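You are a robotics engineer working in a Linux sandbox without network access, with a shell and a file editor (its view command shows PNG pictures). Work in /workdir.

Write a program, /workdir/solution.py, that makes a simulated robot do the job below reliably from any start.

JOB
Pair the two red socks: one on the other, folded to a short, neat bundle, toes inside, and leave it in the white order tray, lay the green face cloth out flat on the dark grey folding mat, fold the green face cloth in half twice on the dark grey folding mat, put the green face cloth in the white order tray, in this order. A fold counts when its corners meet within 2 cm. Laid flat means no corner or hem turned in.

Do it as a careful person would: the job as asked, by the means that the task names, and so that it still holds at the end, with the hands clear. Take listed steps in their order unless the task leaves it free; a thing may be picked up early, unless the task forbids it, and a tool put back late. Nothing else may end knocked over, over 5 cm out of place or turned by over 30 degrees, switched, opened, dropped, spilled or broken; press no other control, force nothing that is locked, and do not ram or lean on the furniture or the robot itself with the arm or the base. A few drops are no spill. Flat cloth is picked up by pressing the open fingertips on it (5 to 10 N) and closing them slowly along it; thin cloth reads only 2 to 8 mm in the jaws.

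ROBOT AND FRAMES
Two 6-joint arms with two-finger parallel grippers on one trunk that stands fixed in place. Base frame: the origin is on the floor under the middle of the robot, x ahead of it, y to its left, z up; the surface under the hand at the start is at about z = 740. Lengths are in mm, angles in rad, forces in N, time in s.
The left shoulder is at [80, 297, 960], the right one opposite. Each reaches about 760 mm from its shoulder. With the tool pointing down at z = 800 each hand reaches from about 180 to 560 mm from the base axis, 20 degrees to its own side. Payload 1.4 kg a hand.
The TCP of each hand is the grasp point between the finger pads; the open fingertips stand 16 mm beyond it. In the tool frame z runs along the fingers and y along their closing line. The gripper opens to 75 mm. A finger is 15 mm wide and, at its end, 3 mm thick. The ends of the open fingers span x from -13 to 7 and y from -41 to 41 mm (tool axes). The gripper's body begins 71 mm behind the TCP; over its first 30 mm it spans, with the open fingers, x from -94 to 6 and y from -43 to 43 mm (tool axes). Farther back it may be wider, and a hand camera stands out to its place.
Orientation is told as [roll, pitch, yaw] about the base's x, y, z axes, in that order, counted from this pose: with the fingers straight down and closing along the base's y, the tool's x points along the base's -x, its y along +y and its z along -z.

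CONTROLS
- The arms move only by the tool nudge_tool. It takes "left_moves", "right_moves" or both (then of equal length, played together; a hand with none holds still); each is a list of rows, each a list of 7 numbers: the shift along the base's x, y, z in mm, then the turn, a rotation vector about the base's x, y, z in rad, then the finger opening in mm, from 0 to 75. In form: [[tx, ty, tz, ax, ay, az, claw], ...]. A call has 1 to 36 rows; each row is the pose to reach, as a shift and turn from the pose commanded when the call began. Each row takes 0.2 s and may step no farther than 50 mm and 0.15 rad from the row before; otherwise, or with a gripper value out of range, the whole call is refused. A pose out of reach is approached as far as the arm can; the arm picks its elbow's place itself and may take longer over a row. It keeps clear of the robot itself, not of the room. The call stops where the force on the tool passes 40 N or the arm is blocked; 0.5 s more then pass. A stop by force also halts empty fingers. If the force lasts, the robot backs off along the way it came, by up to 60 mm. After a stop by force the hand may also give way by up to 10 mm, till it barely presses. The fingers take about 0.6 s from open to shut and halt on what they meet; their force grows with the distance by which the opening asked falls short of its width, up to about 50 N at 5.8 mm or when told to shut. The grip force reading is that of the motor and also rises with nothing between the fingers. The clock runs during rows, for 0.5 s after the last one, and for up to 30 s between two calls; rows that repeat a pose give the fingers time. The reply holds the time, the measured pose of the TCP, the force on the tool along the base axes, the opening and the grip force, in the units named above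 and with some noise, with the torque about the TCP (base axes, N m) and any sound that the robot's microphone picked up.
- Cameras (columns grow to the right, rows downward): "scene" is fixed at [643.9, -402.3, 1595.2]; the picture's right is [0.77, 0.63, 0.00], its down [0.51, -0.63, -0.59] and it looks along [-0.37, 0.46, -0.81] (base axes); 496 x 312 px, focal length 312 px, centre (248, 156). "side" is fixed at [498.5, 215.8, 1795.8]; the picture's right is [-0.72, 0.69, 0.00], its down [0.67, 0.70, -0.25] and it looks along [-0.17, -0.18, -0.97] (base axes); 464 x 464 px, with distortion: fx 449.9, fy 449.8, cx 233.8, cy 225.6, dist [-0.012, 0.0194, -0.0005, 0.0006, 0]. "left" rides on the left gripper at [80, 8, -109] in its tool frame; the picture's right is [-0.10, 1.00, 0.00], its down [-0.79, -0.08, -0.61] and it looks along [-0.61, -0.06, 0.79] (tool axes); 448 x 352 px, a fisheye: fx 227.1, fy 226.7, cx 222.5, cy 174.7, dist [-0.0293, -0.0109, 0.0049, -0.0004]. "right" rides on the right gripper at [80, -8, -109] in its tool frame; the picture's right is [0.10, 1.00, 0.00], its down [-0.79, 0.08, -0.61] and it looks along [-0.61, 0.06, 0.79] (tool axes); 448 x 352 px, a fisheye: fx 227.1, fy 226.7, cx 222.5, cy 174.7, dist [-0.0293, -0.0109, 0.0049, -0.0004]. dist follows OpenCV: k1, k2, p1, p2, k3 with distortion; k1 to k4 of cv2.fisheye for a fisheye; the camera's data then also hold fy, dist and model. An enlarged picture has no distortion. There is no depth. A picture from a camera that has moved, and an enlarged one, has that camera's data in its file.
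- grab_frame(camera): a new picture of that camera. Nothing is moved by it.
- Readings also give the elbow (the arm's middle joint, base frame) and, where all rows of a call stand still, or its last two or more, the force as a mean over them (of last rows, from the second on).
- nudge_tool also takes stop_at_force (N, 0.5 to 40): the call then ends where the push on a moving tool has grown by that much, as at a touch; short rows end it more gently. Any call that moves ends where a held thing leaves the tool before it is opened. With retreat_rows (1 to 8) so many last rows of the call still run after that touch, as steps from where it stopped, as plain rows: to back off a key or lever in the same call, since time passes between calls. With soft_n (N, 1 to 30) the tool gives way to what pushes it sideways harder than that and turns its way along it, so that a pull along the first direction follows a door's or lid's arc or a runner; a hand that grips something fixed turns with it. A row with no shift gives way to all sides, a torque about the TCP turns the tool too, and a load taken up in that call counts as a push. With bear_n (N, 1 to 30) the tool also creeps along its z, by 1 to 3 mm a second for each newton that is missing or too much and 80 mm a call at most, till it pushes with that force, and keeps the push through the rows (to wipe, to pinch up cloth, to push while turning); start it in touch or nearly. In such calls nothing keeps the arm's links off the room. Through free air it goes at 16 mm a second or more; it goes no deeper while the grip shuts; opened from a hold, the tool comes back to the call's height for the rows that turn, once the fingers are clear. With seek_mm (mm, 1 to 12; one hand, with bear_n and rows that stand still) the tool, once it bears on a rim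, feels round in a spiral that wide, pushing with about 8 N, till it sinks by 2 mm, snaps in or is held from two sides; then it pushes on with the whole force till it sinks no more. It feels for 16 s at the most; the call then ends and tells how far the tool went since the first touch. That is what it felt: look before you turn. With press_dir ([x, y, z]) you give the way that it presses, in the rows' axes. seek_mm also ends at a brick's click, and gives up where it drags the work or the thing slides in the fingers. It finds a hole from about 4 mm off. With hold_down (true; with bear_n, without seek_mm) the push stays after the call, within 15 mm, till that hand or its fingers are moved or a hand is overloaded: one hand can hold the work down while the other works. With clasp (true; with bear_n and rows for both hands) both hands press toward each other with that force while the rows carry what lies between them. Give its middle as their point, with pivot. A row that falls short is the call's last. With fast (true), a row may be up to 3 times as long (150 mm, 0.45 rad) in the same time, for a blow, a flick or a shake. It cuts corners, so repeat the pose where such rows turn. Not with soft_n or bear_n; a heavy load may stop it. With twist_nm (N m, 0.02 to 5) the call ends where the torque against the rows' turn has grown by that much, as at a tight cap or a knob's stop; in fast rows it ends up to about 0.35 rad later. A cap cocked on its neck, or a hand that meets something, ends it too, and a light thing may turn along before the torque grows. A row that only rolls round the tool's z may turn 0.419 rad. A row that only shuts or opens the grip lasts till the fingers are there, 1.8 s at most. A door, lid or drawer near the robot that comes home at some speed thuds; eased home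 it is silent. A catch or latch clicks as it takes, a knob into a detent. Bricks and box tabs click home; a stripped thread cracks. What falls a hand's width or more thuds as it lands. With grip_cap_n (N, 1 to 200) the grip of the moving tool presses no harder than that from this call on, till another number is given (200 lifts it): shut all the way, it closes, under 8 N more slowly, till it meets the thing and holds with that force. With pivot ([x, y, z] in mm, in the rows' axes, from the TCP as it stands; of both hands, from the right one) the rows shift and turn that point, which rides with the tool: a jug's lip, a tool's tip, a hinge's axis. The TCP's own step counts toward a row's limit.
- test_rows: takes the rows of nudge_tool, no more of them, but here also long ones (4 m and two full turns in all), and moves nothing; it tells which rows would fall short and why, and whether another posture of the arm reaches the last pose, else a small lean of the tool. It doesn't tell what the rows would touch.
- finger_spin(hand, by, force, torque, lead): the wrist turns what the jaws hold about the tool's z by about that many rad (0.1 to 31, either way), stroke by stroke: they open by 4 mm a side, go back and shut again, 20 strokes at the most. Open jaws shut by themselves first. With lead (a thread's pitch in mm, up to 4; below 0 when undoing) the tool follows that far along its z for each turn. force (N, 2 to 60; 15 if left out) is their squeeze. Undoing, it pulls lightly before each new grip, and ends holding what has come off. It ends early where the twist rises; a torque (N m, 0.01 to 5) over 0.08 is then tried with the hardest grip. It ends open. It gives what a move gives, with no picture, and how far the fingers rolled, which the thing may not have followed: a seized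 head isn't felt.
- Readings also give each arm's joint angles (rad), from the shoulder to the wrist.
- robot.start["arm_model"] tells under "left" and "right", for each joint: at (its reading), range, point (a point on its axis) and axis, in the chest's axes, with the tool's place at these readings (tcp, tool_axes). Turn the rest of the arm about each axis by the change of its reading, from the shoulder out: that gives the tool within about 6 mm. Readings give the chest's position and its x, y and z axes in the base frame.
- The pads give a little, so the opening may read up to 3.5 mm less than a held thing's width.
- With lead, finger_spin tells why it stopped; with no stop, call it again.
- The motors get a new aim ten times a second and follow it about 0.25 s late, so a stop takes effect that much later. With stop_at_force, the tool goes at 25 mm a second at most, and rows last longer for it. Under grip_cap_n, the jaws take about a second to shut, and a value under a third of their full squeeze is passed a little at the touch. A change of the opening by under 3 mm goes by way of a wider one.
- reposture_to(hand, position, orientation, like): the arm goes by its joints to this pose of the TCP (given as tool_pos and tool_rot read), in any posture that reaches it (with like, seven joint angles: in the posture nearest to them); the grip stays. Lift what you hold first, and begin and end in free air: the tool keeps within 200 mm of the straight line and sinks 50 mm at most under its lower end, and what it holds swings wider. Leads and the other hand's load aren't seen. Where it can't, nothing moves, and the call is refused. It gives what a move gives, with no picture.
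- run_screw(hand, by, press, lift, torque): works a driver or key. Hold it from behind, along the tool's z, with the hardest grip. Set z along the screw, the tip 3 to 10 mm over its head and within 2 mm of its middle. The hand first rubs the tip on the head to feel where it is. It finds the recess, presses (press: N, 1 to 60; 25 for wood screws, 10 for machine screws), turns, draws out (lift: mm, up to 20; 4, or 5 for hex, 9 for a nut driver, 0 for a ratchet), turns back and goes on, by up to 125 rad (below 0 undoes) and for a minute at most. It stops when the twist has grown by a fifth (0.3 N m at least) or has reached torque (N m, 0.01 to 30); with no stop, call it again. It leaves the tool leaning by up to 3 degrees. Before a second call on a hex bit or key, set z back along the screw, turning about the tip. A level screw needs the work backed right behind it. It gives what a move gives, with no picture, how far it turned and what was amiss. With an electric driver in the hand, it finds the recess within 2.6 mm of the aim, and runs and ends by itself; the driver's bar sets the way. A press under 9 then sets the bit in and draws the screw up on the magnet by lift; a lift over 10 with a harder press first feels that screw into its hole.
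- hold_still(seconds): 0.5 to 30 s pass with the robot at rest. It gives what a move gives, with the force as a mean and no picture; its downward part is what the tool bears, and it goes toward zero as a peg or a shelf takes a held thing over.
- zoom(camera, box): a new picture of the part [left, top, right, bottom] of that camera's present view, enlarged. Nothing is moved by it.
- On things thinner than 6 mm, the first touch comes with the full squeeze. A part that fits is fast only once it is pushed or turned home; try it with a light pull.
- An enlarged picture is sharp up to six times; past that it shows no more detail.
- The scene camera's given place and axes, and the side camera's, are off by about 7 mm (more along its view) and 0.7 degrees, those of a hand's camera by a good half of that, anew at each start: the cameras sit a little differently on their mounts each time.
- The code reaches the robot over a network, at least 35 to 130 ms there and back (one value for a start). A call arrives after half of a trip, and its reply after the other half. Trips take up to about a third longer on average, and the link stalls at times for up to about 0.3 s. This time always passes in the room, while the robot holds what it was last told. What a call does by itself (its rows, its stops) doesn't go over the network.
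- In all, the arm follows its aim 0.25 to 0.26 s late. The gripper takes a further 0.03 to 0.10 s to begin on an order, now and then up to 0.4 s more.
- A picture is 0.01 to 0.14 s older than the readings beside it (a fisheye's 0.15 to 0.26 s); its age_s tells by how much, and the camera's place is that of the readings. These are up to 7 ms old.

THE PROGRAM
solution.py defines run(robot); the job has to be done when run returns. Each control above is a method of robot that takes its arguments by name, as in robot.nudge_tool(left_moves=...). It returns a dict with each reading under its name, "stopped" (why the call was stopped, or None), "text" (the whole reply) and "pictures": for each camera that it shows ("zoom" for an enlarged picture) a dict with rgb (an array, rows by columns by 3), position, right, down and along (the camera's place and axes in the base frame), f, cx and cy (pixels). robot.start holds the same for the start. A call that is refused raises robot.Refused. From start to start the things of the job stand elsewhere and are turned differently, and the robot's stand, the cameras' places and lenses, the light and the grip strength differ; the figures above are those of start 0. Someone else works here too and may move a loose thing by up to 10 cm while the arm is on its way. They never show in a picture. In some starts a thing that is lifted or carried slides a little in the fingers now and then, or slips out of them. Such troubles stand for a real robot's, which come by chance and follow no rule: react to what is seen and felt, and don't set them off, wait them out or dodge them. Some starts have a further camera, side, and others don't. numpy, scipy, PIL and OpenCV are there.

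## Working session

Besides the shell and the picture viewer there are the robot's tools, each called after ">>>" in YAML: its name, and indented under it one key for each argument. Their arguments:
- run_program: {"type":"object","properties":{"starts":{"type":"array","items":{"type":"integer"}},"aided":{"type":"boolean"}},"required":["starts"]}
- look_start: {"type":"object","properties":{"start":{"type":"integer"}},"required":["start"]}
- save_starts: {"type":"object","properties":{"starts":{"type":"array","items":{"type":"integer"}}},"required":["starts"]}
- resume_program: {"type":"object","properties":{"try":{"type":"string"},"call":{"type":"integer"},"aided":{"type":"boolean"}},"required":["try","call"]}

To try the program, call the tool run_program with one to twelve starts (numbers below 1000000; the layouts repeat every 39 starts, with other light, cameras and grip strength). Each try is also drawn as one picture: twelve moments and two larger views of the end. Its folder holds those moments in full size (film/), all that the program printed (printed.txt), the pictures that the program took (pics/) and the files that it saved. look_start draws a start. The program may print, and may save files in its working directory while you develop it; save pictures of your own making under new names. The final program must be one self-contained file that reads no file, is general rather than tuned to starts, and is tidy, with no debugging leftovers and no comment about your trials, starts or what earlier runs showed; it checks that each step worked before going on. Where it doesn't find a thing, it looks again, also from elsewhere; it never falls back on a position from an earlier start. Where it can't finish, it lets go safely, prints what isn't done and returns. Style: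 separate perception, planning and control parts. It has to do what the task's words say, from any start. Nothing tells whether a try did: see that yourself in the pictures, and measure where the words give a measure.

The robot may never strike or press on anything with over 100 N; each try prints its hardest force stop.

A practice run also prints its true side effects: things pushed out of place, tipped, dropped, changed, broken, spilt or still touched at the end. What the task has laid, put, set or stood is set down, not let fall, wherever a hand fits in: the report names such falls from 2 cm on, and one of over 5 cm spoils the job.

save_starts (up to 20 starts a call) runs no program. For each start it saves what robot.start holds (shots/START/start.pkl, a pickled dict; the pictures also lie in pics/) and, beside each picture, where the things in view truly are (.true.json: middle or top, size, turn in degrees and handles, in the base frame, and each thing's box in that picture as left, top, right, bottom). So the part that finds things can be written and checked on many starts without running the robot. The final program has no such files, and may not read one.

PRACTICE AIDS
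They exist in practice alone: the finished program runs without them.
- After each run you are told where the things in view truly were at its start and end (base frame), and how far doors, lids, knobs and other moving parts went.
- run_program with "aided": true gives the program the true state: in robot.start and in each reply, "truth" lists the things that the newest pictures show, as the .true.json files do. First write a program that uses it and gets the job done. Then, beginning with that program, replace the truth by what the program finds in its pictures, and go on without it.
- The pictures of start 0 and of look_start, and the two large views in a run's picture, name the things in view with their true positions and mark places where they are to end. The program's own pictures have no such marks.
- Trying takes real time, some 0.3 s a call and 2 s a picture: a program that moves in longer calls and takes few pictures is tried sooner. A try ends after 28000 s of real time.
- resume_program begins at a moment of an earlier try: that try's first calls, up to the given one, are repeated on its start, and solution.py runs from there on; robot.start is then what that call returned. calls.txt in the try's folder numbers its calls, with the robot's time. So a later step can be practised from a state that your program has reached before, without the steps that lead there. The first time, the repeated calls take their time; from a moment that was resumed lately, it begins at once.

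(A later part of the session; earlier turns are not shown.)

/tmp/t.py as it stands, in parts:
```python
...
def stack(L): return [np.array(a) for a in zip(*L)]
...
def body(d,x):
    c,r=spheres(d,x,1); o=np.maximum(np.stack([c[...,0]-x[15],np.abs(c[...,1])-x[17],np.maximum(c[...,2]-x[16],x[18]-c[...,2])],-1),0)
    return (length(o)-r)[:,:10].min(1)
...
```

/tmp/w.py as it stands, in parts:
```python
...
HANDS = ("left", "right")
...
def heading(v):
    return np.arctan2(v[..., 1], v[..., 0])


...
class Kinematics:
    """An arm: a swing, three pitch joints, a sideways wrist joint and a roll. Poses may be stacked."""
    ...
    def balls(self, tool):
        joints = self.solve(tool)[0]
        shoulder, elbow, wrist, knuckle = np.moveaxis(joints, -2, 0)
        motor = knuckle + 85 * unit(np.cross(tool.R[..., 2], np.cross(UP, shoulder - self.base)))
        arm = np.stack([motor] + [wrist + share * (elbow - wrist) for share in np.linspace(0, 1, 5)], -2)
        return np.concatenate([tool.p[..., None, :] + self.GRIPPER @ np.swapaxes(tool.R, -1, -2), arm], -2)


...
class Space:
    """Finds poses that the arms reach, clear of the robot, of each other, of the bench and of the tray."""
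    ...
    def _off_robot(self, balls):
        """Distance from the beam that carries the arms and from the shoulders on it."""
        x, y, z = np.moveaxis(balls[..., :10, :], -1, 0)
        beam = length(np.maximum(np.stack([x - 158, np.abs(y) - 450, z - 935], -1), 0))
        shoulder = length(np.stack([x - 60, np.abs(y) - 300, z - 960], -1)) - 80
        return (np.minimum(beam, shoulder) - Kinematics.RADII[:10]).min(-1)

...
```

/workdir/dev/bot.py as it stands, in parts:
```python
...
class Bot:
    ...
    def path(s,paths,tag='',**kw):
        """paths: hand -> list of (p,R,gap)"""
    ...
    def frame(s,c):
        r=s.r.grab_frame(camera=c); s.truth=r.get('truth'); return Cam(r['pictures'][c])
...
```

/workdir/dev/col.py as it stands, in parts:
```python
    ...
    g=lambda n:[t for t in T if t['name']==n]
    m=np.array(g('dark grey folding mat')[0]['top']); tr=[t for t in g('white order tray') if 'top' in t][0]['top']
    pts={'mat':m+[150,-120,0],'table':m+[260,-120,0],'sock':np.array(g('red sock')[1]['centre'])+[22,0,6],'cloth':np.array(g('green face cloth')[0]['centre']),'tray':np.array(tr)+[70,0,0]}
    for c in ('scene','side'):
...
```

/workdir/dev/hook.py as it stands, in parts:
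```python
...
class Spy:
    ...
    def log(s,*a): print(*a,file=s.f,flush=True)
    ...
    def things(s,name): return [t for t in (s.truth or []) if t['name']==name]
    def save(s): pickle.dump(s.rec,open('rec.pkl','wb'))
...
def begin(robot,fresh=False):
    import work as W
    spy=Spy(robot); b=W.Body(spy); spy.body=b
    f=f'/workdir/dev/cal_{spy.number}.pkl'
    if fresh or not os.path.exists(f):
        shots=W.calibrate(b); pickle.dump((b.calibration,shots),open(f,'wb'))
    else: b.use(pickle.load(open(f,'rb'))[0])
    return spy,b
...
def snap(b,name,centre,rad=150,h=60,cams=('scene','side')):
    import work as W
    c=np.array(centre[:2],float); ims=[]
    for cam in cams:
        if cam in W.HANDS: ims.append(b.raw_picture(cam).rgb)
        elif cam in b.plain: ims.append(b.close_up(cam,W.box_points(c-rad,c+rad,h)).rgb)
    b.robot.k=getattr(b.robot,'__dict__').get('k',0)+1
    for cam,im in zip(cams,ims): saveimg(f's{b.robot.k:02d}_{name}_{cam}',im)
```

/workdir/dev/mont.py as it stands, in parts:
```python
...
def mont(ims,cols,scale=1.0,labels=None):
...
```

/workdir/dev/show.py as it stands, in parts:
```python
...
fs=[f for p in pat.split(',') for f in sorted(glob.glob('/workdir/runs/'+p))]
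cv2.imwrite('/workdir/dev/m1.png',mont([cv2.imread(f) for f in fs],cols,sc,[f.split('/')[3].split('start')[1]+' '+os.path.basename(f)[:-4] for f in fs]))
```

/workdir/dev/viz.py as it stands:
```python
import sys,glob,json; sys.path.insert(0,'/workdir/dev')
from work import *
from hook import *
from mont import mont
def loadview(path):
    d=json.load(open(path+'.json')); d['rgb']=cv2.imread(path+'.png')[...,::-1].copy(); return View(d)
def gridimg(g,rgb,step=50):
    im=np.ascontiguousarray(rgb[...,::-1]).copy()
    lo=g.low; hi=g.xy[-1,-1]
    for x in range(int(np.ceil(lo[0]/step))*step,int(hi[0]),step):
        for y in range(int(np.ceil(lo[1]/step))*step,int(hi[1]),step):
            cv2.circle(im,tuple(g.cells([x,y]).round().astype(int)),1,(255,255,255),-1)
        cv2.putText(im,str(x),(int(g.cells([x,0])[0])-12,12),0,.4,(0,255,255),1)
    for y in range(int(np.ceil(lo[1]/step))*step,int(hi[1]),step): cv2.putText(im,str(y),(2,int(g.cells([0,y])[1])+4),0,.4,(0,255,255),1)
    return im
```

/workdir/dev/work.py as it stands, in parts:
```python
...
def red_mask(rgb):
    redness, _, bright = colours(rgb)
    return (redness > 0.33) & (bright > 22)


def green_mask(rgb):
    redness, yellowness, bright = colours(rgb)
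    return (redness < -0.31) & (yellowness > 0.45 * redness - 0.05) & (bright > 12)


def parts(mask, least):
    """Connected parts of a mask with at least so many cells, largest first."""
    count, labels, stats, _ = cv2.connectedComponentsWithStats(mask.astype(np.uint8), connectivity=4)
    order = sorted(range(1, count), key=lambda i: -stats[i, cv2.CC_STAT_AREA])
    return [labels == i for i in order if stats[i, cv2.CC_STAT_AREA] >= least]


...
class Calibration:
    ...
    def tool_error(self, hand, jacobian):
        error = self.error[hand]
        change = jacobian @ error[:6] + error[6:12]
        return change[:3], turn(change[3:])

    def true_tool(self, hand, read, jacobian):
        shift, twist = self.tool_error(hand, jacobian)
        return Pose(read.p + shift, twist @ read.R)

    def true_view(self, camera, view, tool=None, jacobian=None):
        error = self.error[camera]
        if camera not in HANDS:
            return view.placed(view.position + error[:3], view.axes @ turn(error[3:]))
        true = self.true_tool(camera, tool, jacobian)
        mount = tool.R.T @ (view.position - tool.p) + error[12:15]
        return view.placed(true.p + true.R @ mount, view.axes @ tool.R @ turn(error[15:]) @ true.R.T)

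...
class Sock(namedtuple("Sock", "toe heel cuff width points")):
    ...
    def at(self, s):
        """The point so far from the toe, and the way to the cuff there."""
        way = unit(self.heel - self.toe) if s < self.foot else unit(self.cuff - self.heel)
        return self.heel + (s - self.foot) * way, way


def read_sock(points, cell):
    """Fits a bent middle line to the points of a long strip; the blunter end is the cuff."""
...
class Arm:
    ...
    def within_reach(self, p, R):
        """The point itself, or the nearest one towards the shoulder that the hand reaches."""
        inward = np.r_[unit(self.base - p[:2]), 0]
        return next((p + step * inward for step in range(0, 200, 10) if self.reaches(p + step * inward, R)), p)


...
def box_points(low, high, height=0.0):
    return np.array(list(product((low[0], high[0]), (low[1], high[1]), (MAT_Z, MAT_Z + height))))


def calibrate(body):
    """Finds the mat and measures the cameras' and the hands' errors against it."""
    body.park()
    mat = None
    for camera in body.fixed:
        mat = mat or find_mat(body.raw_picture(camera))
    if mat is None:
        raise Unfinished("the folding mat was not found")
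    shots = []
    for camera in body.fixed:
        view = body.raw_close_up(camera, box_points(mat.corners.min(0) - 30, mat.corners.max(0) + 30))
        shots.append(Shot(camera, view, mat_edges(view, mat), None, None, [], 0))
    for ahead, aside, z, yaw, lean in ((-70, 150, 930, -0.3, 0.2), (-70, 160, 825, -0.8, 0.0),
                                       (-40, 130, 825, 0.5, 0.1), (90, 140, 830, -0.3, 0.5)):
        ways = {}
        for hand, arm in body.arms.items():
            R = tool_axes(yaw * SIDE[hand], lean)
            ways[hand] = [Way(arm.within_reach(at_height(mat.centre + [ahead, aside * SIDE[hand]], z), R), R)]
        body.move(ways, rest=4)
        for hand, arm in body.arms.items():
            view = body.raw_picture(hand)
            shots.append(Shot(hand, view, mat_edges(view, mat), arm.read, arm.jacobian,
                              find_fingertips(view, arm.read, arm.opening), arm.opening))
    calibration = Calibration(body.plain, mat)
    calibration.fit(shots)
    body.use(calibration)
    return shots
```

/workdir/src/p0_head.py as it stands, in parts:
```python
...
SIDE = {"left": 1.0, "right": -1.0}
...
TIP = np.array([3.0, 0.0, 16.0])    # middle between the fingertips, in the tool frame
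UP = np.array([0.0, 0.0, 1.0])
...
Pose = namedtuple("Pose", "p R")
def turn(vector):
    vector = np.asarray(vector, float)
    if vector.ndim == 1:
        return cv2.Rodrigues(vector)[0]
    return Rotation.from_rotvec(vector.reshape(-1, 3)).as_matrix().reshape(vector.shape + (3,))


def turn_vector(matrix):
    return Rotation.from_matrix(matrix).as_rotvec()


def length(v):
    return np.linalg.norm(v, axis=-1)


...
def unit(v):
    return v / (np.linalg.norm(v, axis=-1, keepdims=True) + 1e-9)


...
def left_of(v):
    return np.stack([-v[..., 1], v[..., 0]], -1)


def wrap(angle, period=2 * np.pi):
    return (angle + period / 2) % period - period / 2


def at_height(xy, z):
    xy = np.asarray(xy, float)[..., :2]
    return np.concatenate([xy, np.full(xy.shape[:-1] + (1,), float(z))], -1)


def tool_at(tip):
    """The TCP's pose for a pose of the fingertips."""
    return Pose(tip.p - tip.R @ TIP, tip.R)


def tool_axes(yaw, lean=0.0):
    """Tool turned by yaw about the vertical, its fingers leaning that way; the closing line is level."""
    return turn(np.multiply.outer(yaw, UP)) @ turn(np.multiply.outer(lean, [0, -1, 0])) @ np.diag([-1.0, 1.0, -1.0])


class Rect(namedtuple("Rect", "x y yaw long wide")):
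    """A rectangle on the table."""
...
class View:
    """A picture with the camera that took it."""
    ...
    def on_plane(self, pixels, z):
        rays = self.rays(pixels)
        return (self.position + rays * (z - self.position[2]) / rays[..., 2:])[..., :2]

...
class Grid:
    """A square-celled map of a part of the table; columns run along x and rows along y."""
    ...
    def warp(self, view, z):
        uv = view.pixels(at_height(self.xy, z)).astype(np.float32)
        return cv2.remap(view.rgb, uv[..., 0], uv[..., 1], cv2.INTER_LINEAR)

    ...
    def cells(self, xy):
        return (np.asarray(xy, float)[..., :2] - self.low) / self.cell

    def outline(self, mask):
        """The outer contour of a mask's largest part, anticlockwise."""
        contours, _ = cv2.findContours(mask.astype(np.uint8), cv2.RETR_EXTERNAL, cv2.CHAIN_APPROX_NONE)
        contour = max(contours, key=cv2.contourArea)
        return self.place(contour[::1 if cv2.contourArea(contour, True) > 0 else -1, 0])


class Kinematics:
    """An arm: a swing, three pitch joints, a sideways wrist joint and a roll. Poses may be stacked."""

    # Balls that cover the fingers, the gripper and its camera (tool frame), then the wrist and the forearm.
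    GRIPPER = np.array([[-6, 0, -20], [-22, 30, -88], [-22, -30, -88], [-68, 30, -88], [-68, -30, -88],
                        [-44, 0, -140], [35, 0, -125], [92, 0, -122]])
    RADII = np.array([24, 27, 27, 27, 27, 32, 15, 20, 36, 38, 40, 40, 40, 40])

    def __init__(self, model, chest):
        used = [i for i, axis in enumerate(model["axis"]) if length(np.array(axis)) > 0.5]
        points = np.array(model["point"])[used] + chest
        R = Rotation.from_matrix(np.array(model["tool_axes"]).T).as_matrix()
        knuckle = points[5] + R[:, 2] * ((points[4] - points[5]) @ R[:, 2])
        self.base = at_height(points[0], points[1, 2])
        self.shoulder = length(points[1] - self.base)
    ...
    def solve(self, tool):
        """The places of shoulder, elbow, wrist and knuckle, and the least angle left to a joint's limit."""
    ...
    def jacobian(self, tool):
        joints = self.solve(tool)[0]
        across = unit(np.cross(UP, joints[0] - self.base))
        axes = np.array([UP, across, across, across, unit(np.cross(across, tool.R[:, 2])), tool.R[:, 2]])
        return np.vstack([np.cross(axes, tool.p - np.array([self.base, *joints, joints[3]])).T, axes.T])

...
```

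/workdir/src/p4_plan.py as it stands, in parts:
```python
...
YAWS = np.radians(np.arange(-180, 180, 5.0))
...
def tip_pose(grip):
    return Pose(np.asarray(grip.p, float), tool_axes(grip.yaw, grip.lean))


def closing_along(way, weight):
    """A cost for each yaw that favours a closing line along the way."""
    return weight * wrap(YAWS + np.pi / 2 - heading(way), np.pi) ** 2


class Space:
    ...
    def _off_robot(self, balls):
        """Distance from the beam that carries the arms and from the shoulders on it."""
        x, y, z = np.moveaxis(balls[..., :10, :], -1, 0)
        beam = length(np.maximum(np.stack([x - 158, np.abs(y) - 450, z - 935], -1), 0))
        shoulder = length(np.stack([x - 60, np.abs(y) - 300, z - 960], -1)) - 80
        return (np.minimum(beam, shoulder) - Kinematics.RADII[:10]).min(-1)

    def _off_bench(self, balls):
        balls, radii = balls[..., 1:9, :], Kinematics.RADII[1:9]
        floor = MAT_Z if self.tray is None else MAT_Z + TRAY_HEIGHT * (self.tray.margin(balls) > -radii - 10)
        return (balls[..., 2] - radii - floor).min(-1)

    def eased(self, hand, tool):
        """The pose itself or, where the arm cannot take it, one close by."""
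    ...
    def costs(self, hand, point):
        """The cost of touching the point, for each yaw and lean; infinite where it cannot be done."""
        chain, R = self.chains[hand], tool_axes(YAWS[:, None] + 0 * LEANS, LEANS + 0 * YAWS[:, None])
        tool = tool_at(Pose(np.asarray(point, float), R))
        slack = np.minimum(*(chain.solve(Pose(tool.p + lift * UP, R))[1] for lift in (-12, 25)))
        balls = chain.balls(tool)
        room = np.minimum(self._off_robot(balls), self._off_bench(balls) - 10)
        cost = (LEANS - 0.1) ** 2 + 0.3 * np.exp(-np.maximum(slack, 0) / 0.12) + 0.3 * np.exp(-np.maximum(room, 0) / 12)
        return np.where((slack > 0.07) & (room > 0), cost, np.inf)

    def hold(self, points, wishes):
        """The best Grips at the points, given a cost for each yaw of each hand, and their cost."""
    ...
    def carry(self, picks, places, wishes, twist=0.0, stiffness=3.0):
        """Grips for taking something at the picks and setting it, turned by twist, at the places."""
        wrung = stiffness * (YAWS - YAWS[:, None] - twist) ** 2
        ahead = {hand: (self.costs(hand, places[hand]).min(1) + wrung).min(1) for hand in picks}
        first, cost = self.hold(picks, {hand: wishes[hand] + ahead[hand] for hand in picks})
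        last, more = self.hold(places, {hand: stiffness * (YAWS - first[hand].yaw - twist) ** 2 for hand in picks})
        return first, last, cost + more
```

```bash
cd /workdir && cat > /tmp/t3.py <<'E'
import sys,pickle,re,time,json; sys.path.insert(0,'/tmp'); sys.path.insert(0,'/workdir/src')
from w import *
np.set_printoptions(precision=0,suppress=True,linewidth=170)
out=pickle.load(open('/workdir/runs/009_start12/probe.pkl','rb'))
st=pickle.load(open('/workdir/shots/12/start.pkl','rb'))
K={h:Kinematics(st['arm_model'][h],np.array(st['chest position'])) for h in HANDS}; S=Space(K)
T=[]
for kind,rows,text in out:
    m=[(int(a),b) for a,b in re.findall(r'\(row (\d+): ([^;)]*)',text)]
    k,w=min(m) if m else (99,'')
    if 2<k<99 and 'body' in w:
        q=rows['left'][k-1]; B=K['left'].balls(q); c=S._off_robot(B); i=(B[:10,0]-Kinematics.RADII[:10]).argmin()
        T.append(np.r_[c,i,B[i],q.p,np.degrees(heading(-q.R[:,0])),B[9],B[13]])
T=np.array(T); T=T[np.argsort(-T[:,0])]; print(T[:34:2]); print(T[-40::5])
E
python3 /tmp/t3.py
```

```text
[[  22.    4.  207.   84.  869.  238.   79.  758. -116.  252.  136.  994.  147.  225. 1206.]
 [  16.    4.  201. -123.  849.  262.  -87.  758. -124.  241. -116. 1000.  152.   88. 1119.]
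 [  15.    4.  200.    3.  856.  256.   26.  758. -128.  243.   16. 1003.  147.  165. 1183.]
 [  14.    4.  199. -132.  842.  262.  -85.  758. -121.  236. -132.  996.  150.   78. 1106.]
 [  14.    4.  199.  115.  861.  238.  149.  758. -104.  232.  156. 1004.  126.  244. 1215.]
 [  12.    4.  197.  -50.  866.  232.  -28.  758. -102.  226.   15.  999.  140.  163. 1184.]
 [  11.    2.  196. -146.  891.  226. -144.  800.  -81.  219. -123. 1043.  136.   97. 1136.]
 [  10.    4.  195.  174.  842.  232.  243.  758.  -96.  228.  189.  996.  127.  256. 1217.]
 [  10.    2.  195. -172.  890.  226. -173.  800.  -73.  213. -134. 1041.  134.   89. 1128.]
 [   8.    1.  193.  414.  846.  220.  390.  758.   83.  225.  431.  999.  124.  351. 1216.]
 [   6.    2.  191.  204.  888.  220.  229.  800.  -87.  223.  181. 1039.   83.  283. 1223.]
 [   6.    7.   85.  494.  858.  196.  461.  758.  -16.  200.  454. 1004.  110.  355. 1218.]
 [   4.    2.  189.   50.  848.  220.   39.  758.  -87.  205.   81.  999.  125.  202. 1205.]
 [   4.    1.  189.  337.  886.  220.  365.  800.   87.  212.  310. 1037.   39.  298. 1220.]
 [   2.    7.  180.  233.  886.  214.  309.  758.   66.  239.  361.  995.  128.  323. 1218.]
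 [   2.    4.  127.  216. 1050.  160.  230.  940. -101.  163.  269. 1182.  -78.  342. 1167.]
 [   1.    7.  113.  510.  856.  226.  423.  800.  -37.  186.  452. 1039.   76.  319. 1224.]]
[[ -12.    7.  166.  -76.  860.  256. -146.  758.  -38.  259. -141. 1003.  162.   74. 1093.]
 [ -13.    9.  174.   72. 1088.  202.  -12.  860.  -78.  174.   72. 1088.   79.  263. 1223.]
 [ -15.    7.  163.  236.  810.  268.  138.  758.  -43.  196.  199.  983.  121.  255. 1218.]
 [ -19.    7.  159.  -88.  868.  256. -129.  758.  -23.  275. -132. 1002.  170.   78. 1093.]
 [ -20.    7.  155.  291.  869.  238.  183.  800.  -52.  191.  224. 1036.   42.  311. 1220.]
 [ -20.    7.  147.  289.  930.  202.  164.  860.  -66.  166.  213. 1097.  -13.  360. 1198.]
 [ -20.    7.  157.  -74.  868.  232. -188.  800.  -57.  203. -129. 1035.  129.   92. 1133.]
 [ -24.    7.  119.  304. 1007.  196.  418.  940.   56.  151.  369. 1175.  -50.  216. 1171.]]
```

```bash
cd /workdir && python3 - <<'E'
s=open('src/p0_head.py').read()
s=s.replace('''[-22, 30, -88], [-22, -30, -88], [-68, 30, -88], [-68, -30, -88],''','''[-22, 30, -92], [-22, -30, -92], [-74, 32, -92], [-74, -32, -92],''')
s=s.replace('[24, 27, 27, 27, 27, 32, 15, 20, 36, 38, 40, 40, 40, 40]','[24, 28, 28, 30, 30, 32, 14, 16, 36, 38, 40, 40, 40, 40]')
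open('src/p0_head.py','w').write(s)
s=open('src/p4_plan.py').read()
s=s.replace('x - 158, np.abs(y) - 450','x - 168, np.abs(y) - 470').replace('self._off_bench(balls) - 10','self._off_bench(balls) - 14')
open('src/p4_plan.py','w').write(s)
E
cat > src/p5_control.py <<'E'


# ======================================================================================
# Control
# ======================================================================================

STIFFNESS = np.array([70.0, 70.0, 70.0, 30.0, 30.0, 10.0]) * 1000      # of the joints, N mm / rad

Way = namedtuple("Way", "p R gap", defaults=(None, None, None))


def between(a, b, share):
    return Pose(a.p + share * (b.p - a.p), turn(share * turn_vector(b.R @ a.R.T)) @ a.R)


def rows_needed(a, b, step, twist):
    return max(length(b.p - a.p) / step, length(turn_vector(b.R @ a.R.T)) / twist, 0.1)


class Arm:
    """One arm: its readings, its commanded pose, and both as true poses of the fingertips."""

    def __init__(self, hand, start):
        self.hand = hand
        self.chain = Kinematics(start["arm_model"][hand], np.array(start["chest position"]))
        self.calibration = None
        self.update(start)
        self.command, self.gap, self.sunk = self.read, 75.0, np.zeros(6)

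    def update(self, reply):
        rotation = Rotation.from_euler("xyz", reply[self.hand + "_tool_rot"]).as_matrix()
        self.read = Pose(np.array(reply[self.hand + "_tool_pos"]), rotation @ tool_axes(0))
        self.jacobian = self.chain.jacobian(self.read)
        self.opening = reply[self.hand + "_finger_gap"]

    def _true_tip(self, tool):
        if self.calibration:
            tool = self.calibration.true_tool(self.hand, tool, self.chain.jacobian(tool))
        return Pose(tool.p + tool.R @ TIP, tool.R)

    @property
    def tip(self):
        """Where the fingertips are."""
        return self._true_tip(self.read)

    @property
    def aim(self):
        """Where the fingertips are told to be."""
        return self._true_tip(self.command)

    def command_for(self, tip):
        command = tool = tool_at(tip)
        for _ in range(2 if self.calibration else 0):
            shift, twist = self.calibration.tool_error(self.hand, self.chain.jacobian(command))
            command = Pose(tool.p - shift, twist.T @ tool.R)
        return command

    def give(self, force):
        """The shift and turn by which the command must lead the tool to push straight down so hard."""
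        push = -force * UP
        return self.jacobian @ (self.jacobian.T @ np.r_[push, np.cross(self.read.R @ TIP, push)] / STIFFNESS)


class Body:
    """Moves the hands and takes pictures, all in the calibrated frame."""

    def __init__(self, robot):
        self.robot = robot
        self.arms = {hand: Arm(hand, robot.start) for hand in HANDS}
        self.space = Space({hand: arm.chain for hand, arm in self.arms.items()})
        self.plain = {name: View(picture) for name, picture in robot.start["pictures"].items()}
        self.fixed = [name for name in self.plain if name not in HANDS]
        self.calibration = None

    def use(self, calibration):
        self.calibration = calibration
        for arm in self.arms.values():
            arm.calibration = calibration

    def _play(self, rows):
        """Plays rows of (commanded pose, opening) for each hand; returns why it stopped, or None."""
        for first in range(0, len(next(iter(rows.values()))), 36):
            moves = {}
            for hand in rows:
                start = self.arms[hand].command
                moves[hand + "_moves"] = [np.r_[pose.p - start.p, turn_vector(pose.R @ start.R.T), gap].tolist()
                                          for pose, gap in rows[hand][first:first + 36]]
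            reply = self.robot.nudge_tool(**moves)
            problem = reply["stopped"] or next((key for key in reply if "out of reach" in key), None)
            for hand, arm in self.arms.items():
                arm.update(reply)
                if hand in rows:
                    arm.command, arm.gap = rows[hand][first:first + 36][-1]
                    if problem:
                        arm.command, arm.sunk = arm.read, np.zeros(6)
            if problem:
                return problem
        return None

    def move(self, ways, speed=220.0, rest=0):
        """Leads each hand through its list of Ways, in step with the other; what a Way omits is kept."""
        rows = {hand: [(self.arms[hand].command, self.arms[hand].gap)] for hand in ways}
        aims = {hand: self.arms[hand].aim for hand in ways}
        legs = list(zip(*ways.values()))
        for leg, leg_speed in zip(legs, np.broadcast_to(speed, len(legs))):
            spans = {}
            for hand, way in zip(ways, leg):
                aims[hand] = Pose(aims[hand].p if way.p is None else np.asarray(way.p, float),
                                  aims[hand].R if way.R is None else way.R)
                start, gap = rows[hand][-1]
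                goal = self.space.eased(hand, self.arms[hand].command_for(aims[hand]))
                spans[hand] = (start, goal, gap, gap if way.gap is None else way.gap)
            count = int(np.ceil(max(max(rows_needed(a, b, 0.2 * leg_speed, 0.13), abs(to - gap) / leg_speed * 5)
                                    for a, b, gap, to in spans.values())))
            for share in np.arange(1, count + 1) / count:
                poses = {hand: self.space.eased(hand, between(a, b, share)) for hand, (a, b, _, _) in spans.items()}
                pieces = int(np.ceil(max(rows_needed(rows[hand][-1][0], poses[hand], 49, 0.147) for hand in ways)))
                for hand, (_, _, gap, to) in spans.items():
                    last = rows[hand][-1][0]
                    rows[hand] += [(between(last, poses[hand], (k + 1) / pieces), gap + share * (to - gap))
                                   for k in range(pieces)]
        return self._play({hand: r[1:] + r[-1:] * rest for hand, r in rows.items()})

    def shift(self, shifts, gap=None, **options):
        return self.move({hand: [Way(self.arms[hand].aim.p + shift, None, gap)] for hand, shift in shifts.items()},
                         **options)

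    def close_in(self, targets, speed=100.0):
        """Goes on by what the fingertips still lack of the targets, which makes up for the soft joints."""
        return self.shift({hand: target - self.arms[hand].tip.p for hand, target in targets.items()}, speed=speed)

    def press(self, force, hands, gap=None, rows=2):
        """Sets the downward push of the soft arms and leads the fingers to the gap."""
        plan = {}
        for hand in hands:
            arm = self.arms[hand]
            give = arm.give(force) - arm.sunk
            arm.sunk = arm.sunk + give
            plan[arm] = (give, arm.gap if gap is None else gap)
            rows = max(rows, int(np.ceil(length(give[:3]) / 20)))
        self._play({arm.hand: [(Pose(arm.command.p + give[:3] * k / rows + UP * ((rows - k) % 2) * 1.5,
                                     turn(give[3:] * k / rows) @ arm.command.R), arm.gap + (to - arm.gap) * k / rows)
                               for k in range(1, rows + 1)] for arm, (give, to) in plan.items()})

    def wait(self, seconds):
        reply = self.robot.hold_still(seconds=seconds)
        for arm in self.arms.values():
            arm.update(reply)

    def hover(self, grips, gap, height=75.0):
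        """Brings the open hands over their grips."""
        ways = {}
        for hand, grip in grips.items():
            p, tip = self.arms[hand].aim.p, tip_pose(grip)
            ways[hand] = [Way(at_height(p, max(p[2], 850))), Way(at_height(tip.p, 860), tip.R, gap),
                          Way(tip.p + height * UP, tip.R)]
        return self.move(ways, rest=1)

    def pinch(self, grips, force=6.0):
        """Presses the open fingertips on the fabric and closes them along it."""
        self.move({hand: [Way(grip.p + 22 * UP, tip_pose(grip).R)] for hand, grip in grips.items()}, rest=1)
        self.close_in({hand: grip.p + UP for hand, grip in grips.items()})
        self.press(force, grips)
        self.press(force, grips, 0, rows=7)
        self.press(0, grips)

    def holds(self, hand):
        return self.arms[hand].opening > 0.9

    def park(self, hands=HANDS):
        """Swings the empty hands up and aside, from where their cameras see the mat."""
        ways = {}
        for hand in hands:
            p = self.arms[hand].aim.p
            ways[hand] = [Way(at_height(p, max(p[2], 860))),
                          Way([300, 470 * SIDE[hand], 990], tool_axes(-1.1 * SIDE[hand], 0.15), 75)]
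        return self.move(ways, rest=1)

    def _true(self, camera, view):
        if not self.calibration:
            return view
        arm = self.arms.get(camera)
        return self.calibration.true_view(camera, view, *((arm.read, arm.jacobian) if arm else ()))

    def raw_picture(self, camera):
        return View(self.robot.grab_frame(camera=camera)["pictures"][camera])

    def picture(self, camera):
        return self._true(camera, self.raw_picture(camera))

    def raw_close_up(self, camera, points):
        """An enlarged picture of a fixed camera that holds the points."""
        pixels = self._true(camera, self.plain[camera]).pixels(points)
        size = np.array(self.plain[camera].rgb.shape[1::-1])
        low, high = np.clip(pixels.min(0), 0, size - 20), np.clip(pixels.max(0), 20, size)
        box = np.r_[low, np.maximum(high, low + 20)].round().astype(int).tolist()
        return View(self.robot.zoom(camera=camera, box=box)["pictures"]["zoom"])

    def close_up(self, camera, points):
        return self._true(camera, self.raw_close_up(camera, points))
E
python3 - <<'E'
s=open('/workdir/src/p6_job.py').read()
s=s.replace('''        for hand, arm in body.arms.items():
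            R = tool_axes(yaw * SIDE[hand], lean)
            ways[hand] = [Way(arm.within_reach(at_height(mat.centre + [ahead, aside * SIDE[hand]], z), R), R)]
''','''        for hand, arm in body.arms.items():
            reach = mat.centre + [ahead, aside * SIDE[hand]] - arm.chain.base[:2]
            place = arm.chain.base[:2] + unit(reach) * min(length(reach), 460 + 200 * lean)
            ways[hand] = [Way(at_height(place, z), tool_axes(yaw * SIDE[hand], lean))]
''')
open('/workdir/src/p6_job.py','w').write(s)
E
cat > src/p3_cloth.py <<'E'


# ======================================================================================
# Perception: the face cloth
# ======================================================================================

Corner = namedtuple("Corner", "p inward angle score")


def evenly(outline, step=1.0):
    """A closed outline, smoothed a little and sampled at equal steps."""
    points = ndimage.gaussian_filter1d(outline, 1.2, axis=0, mode="wrap")
    points = np.vstack([points, points[:1]])
    along = np.r_[0, np.cumsum(length(np.diff(points, axis=0)))]
    return np.stack([np.interp(np.arange(0, along[-1], step), along, values) for values in points.T], -1)


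def find_corners(outline):
    """The outline's outward bends, each scored by how much it looks like a corner of the cloth."""
    def bend(reach):
        return wrap(heading(np.roll(outline, -reach, 0) - outline) - heading(outline - np.roll(outline, reach, 0)))

    sharp = bend(8) + bend(18)
    corners = []
    for peak in np.nonzero((sharp == ndimage.maximum_filter1d(sharp, 25, mode="wrap")) & (sharp > 0.9))[0]:
        lines, runs = [], []
        for sign in (-1, 1):
            side = outline[(peak + sign * np.arange(4, 150)) % len(outline)]
            way = np.linalg.svd(side[:24] - side[:24].mean(0))[2][0]
            way = way * np.sign(way @ (side[23] - side[0]))
            astray = np.abs((side - side[:24].mean(0)) @ left_of(way)) > 1.5 + 0.08 * np.arange(len(side))
            lines.append((side[:24].mean(0), way))
            runs.append(astray.argmax() if astray.any() else len(side))
        (a, way_a), (b, way_b) = lines
        angle = np.arccos(np.clip(way_a @ way_b, -1, 1))
        point, blunt = outline[peak], 10.0
        if 0.3 < angle < 2.6:
            crossing = a + way_a * np.linalg.solve(np.c_[way_a, -way_b], b - a)[0]
            blunt = length(crossing - point)
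            point = crossing if blunt < 6 else point
        score = np.exp(-((angle - np.pi / 2) / 0.4) ** 2 - (max(blunt - 2.5, 0) / 3) ** 2)
        corners.append(Corner(point, unit(way_a + way_b), angle, score * np.prod(1 - np.exp(-np.array(runs) / 35))))
    return corners
E
cat > dev/exp.py <<'E'
from work import *
from hook import *
import pickle
FREE=np.zeros(len(YAWS))
def cloth(spy): return spy.things('green face cloth')[0]
def socks(b):
    m=b.calibration.mat; g=Grid(m.centre-240,m.centre+240,2.)
    v=b.close_up('scene',box_points(m.centre-210,m.centre+210))
    return sorted([read_sock(g.xy[p],2.) for p in parts(red_mask(g.warp(v,749)),1500)],key=lambda s:s.heel[0])
def true_tray(b):
    t=[t for t in b.robot.things('white order tray') if 'top' in t][0]
    b.space.tray=Rect(*t['top'][:2],np.radians(t['yaw']-90),340,210)
def clear_socks(b):
    h='left'
    for k,S in enumerate(socks(b)):
        p=at_height(S.at(S.size-100)[0],742); g,_=b.space.hold({h:p},{h:closing_along(left_of(S.at(S.size-100)[1]),.1)}); R=tip_pose(g[h]).R
        b.move({h:[Way(at_height(p,830),R,70),Way(at_height(p,735),R),Way(gap=0)]},speed=240,rest=2)
        q=b.calibration.mat.centre*[0,1]+[330+80*k,440]
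        b.move({h:[Way(at_height(p,960)),Way(at_height(q,960),tool_axes(0,.1)),Way(at_height(q,830)),Way(gap=70)]},speed=240,rest=2)
    b.park([h])
def look(b,name,cams=('side','scene')):
    m=b.calibration.mat; g=Grid(m.centre-[260,480],m.centre+[300,300],3.)
    v=b.picture('side'); pts=g.xy[parts(green_mask(g.warp(v,750)),200)[0]]
    lo,hi=pts.min(0)-25,pts.max(0)+25
    V={c:b.close_up(c,box_points(lo,hi,40)) if c not in HANDS else b.picture(c) for c in cams}
    b.robot.k=b.robot.__dict__.get('k',0)+1
    pickle.dump((V,lo,hi,{h:a.tip for h,a in b.arms.items()}),open(f'look{b.robot.k:02d}.pkl','wb'))
    g=Grid(lo,hi,1.); top=g.warp(V['side'],747); mask=parts(green_mask(top),200)[0]
    out=evenly(g.outline(mask)); C=find_corners(out)
    return g,top,mask,out,C,f's{b.robot.k:02d}_{name}'
def draw(L,marks=(),text=''):
    g,top,mask,out,C,name=L; im=np.ascontiguousarray(top[...,::-1]).copy()
    I=lambda p:tuple(int(v) for v in g.cells(p).round())
    for c in C: cv2.putText(im,f'{c.score*10:.0f}',I(c.p-c.inward*12+[-4,4]),0,.45,(0,255,255),1)
    for p in marks: cv2.circle(im,I(p),6,(0,0,255),2)
    cv2.putText(im,f'{np.sqrt(mask.sum()):.0f} {text}',(3,im.shape[0]-5),0,.5,(255,255,255),1)
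    cv2.imwrite(name+'.png',im)
E
cat > solution.py <<'E'
import sys; sys.path.insert(0,'/workdir/dev')
from exp import *
SZ=290
def stretch(b,centre,z,R):
    half=length(b.arms['left'].tip.p-b.arms['right'].tip.p)/2; log=[]
    while half<215:
        half+=12
        b.move({h:[Way(at_height(centre+[0,SIDE[h]*half],z),R[h])] for h in HANDS},speed=80,rest=1)
        got=length(b.arms['left'].tip.p-b.arms['right'].tip.p)/2; log.append((round(half),round(half-got,1)))
        if half-got>9: break
    b.robot.log('stretch',log); return got
def run(robot):
    spy,b=begin(robot,True); b.park(); true_tray(b); m=b.calibration.mat; var=spy.number%2
    clear_socks(b)
    L=look(b,'heap',('side','scene','right')); h='right'
    opts=[]
    for c in L[4]:
        p=at_height(c.p+c.inward*18,742); g,cost=b.space.hold({h:p},{h:FREE})
        opts.append((cost-c.score*(1 if var else .3)-(0 if var else c.p[1]/100),g))
    g=min(opts,key=lambda o:o[0])[1]; draw(L,[g[h].p]); b.hover(g,40); b.pinch(g)
    q=np.array([min(m.x,420),m.y+130]); e,_=b.space.hold({h:at_height(q,742)},{h:.1*(YAWS-g[h].yaw)**2}); R=tip_pose(e[h]).R
    if var: b.move({h:[Way(at_height(g[h].p,900)),Way(at_height(q-[0,430],1100),tool_axes(0,.7)),Way(at_height(q-[0,30],780),R),Way(at_height(q,755),R)]},rest=1)
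    else: b.move({h:[Way(at_height(g[h].p,790)),Way(at_height(q-[0,30],780),R),Way(at_height(q,755),R)]},rest=1)
    b.move({h:[Way(gap=40),Way(at_height(q+[0,15],800))]}); b.park([h])
    x0=np.clip(300,m.x-185,m.x+185-SZ)
    for it in range(4):
        L=look(b,'it',('side','scene','left','right')); C=L[4]; out=L[3]; opts=[]
        for a,c in combinations(C,2):
            d=length(a.p-c.p)
            if not 130<d<SZ*1.08: continue
            s=(out-a.p)@left_of(unit(c.p-a.p)); bulge=min(s.max(),-s.min())
            opts.append((a.score+c.score+d/SZ*.7-bulge/60,a,c,np.sign(s.mean())))
        opts.sort(key=lambda o:-o[0]); best=None
        for score,a,c,side in opts[:5]:
            if best and best[0]>score-.3: break
            for l,r in((a,c),(c,a)):
                picks={'left':at_height(l.p+l.inward*18,742),'right':at_height(r.p+r.inward*18,742)}
                places={h:np.array([x0+13,m.y+SIDE[h]*130,742]) for h in HANDS}
                f,e,cost=b.space.carry(picks,places,{h:FREE for h in HANDS},wrap(np.pi/2-heading(l.p-r.p)),.5)
                if best is None or score-.3*cost>best[0]: best=(score-.3*cost,f,e,cost)
        if best is None or not np.isfinite(best[0]): draw(L); break
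        _,f,e,cost=best; draw(L,[f[h].p for h in HANDS],f'{cost:.1f}')
        b.hover(f,36); b.pinch(f)
        half=min(length(f['left'].p-f['right'].p)/2,130)-8
        R={h:tool_axes(e[h].yaw,.6) for h in HANDS}; ctr=np.array([x0+330,m.y])
        b.move({h:[Way(at_height(f[h].p,800)),Way(at_height(ctr+[-80,SIDE[h]*half],1090),R[h])] for h in HANDS})
        if all(b.holds(h) for h in HANDS): half=stretch(b,ctr-[80,0],1090,R)
        b.move({h:[Way(at_height(ctr+[20,SIDE[h]*half],1070),R[h])] for h in HANDS},rest=2)
        snap(b,'hang',ctr,170,340,['scene'])
        b.move({h:[Way([x0+50,m.y+SIDE[h]*half,765],tip_pose(e[h]).R),Way([x0+13,m.y+SIDE[h]*half,750],tip_pose(e[h]).R)] for h in HANDS},speed=[180,100],rest=1)
        b.move({h:[Way(gap=36),Way([x0+5,m.y+SIDE[h]*(half+8),790])] for h in HANDS}); b.park()
    else: draw(look(b,'it',('side','scene','left','right')))
    spy.save()
E
dev/build.sh; cat > /tmp/t4.py <<'E'
import sys; sys.path.insert(0,'/workdir/dev')
from viz import *
import pickle
ims=[]
for s in (0,1,10,11,12,2,4,8):
    fs=sorted(glob.glob(f'/workdir/runs/008_start{s}/pics/*zoom.png'))
    v=loadview(fs[-8+0][:-4]) if False else None
    for f in fs:
        if np.array_equal(cv2.imread(f),cv2.imread(f'/workdir/runs/008_start{s}/s01_heap_side.png')): v=loadview(f[:-4])
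    c=v.on_plane(v.middle*0+np.array(v.rgb.shape[1::-1])/2,760); g=Grid(c-170,c+170,1.); top=g.warp(v,747); mask=parts(green_mask(top),200)[0]
    out=evenly(g.outline(mask)); im=top[...,::-1].copy()
    for k in find_corners(out): cv2.putText(im,f'{k.score*10:.0f}',tuple(int(v) for v in g.cells(k.p-k.inward*12+[-4,4])),0,.45,(0,255,255),1)
    ims.append(im)
cv2.imwrite('/workdir/dev/m1.png',mont(ims,4))
E
python3 /tmp/t4.py
```

```text
(no output)
```

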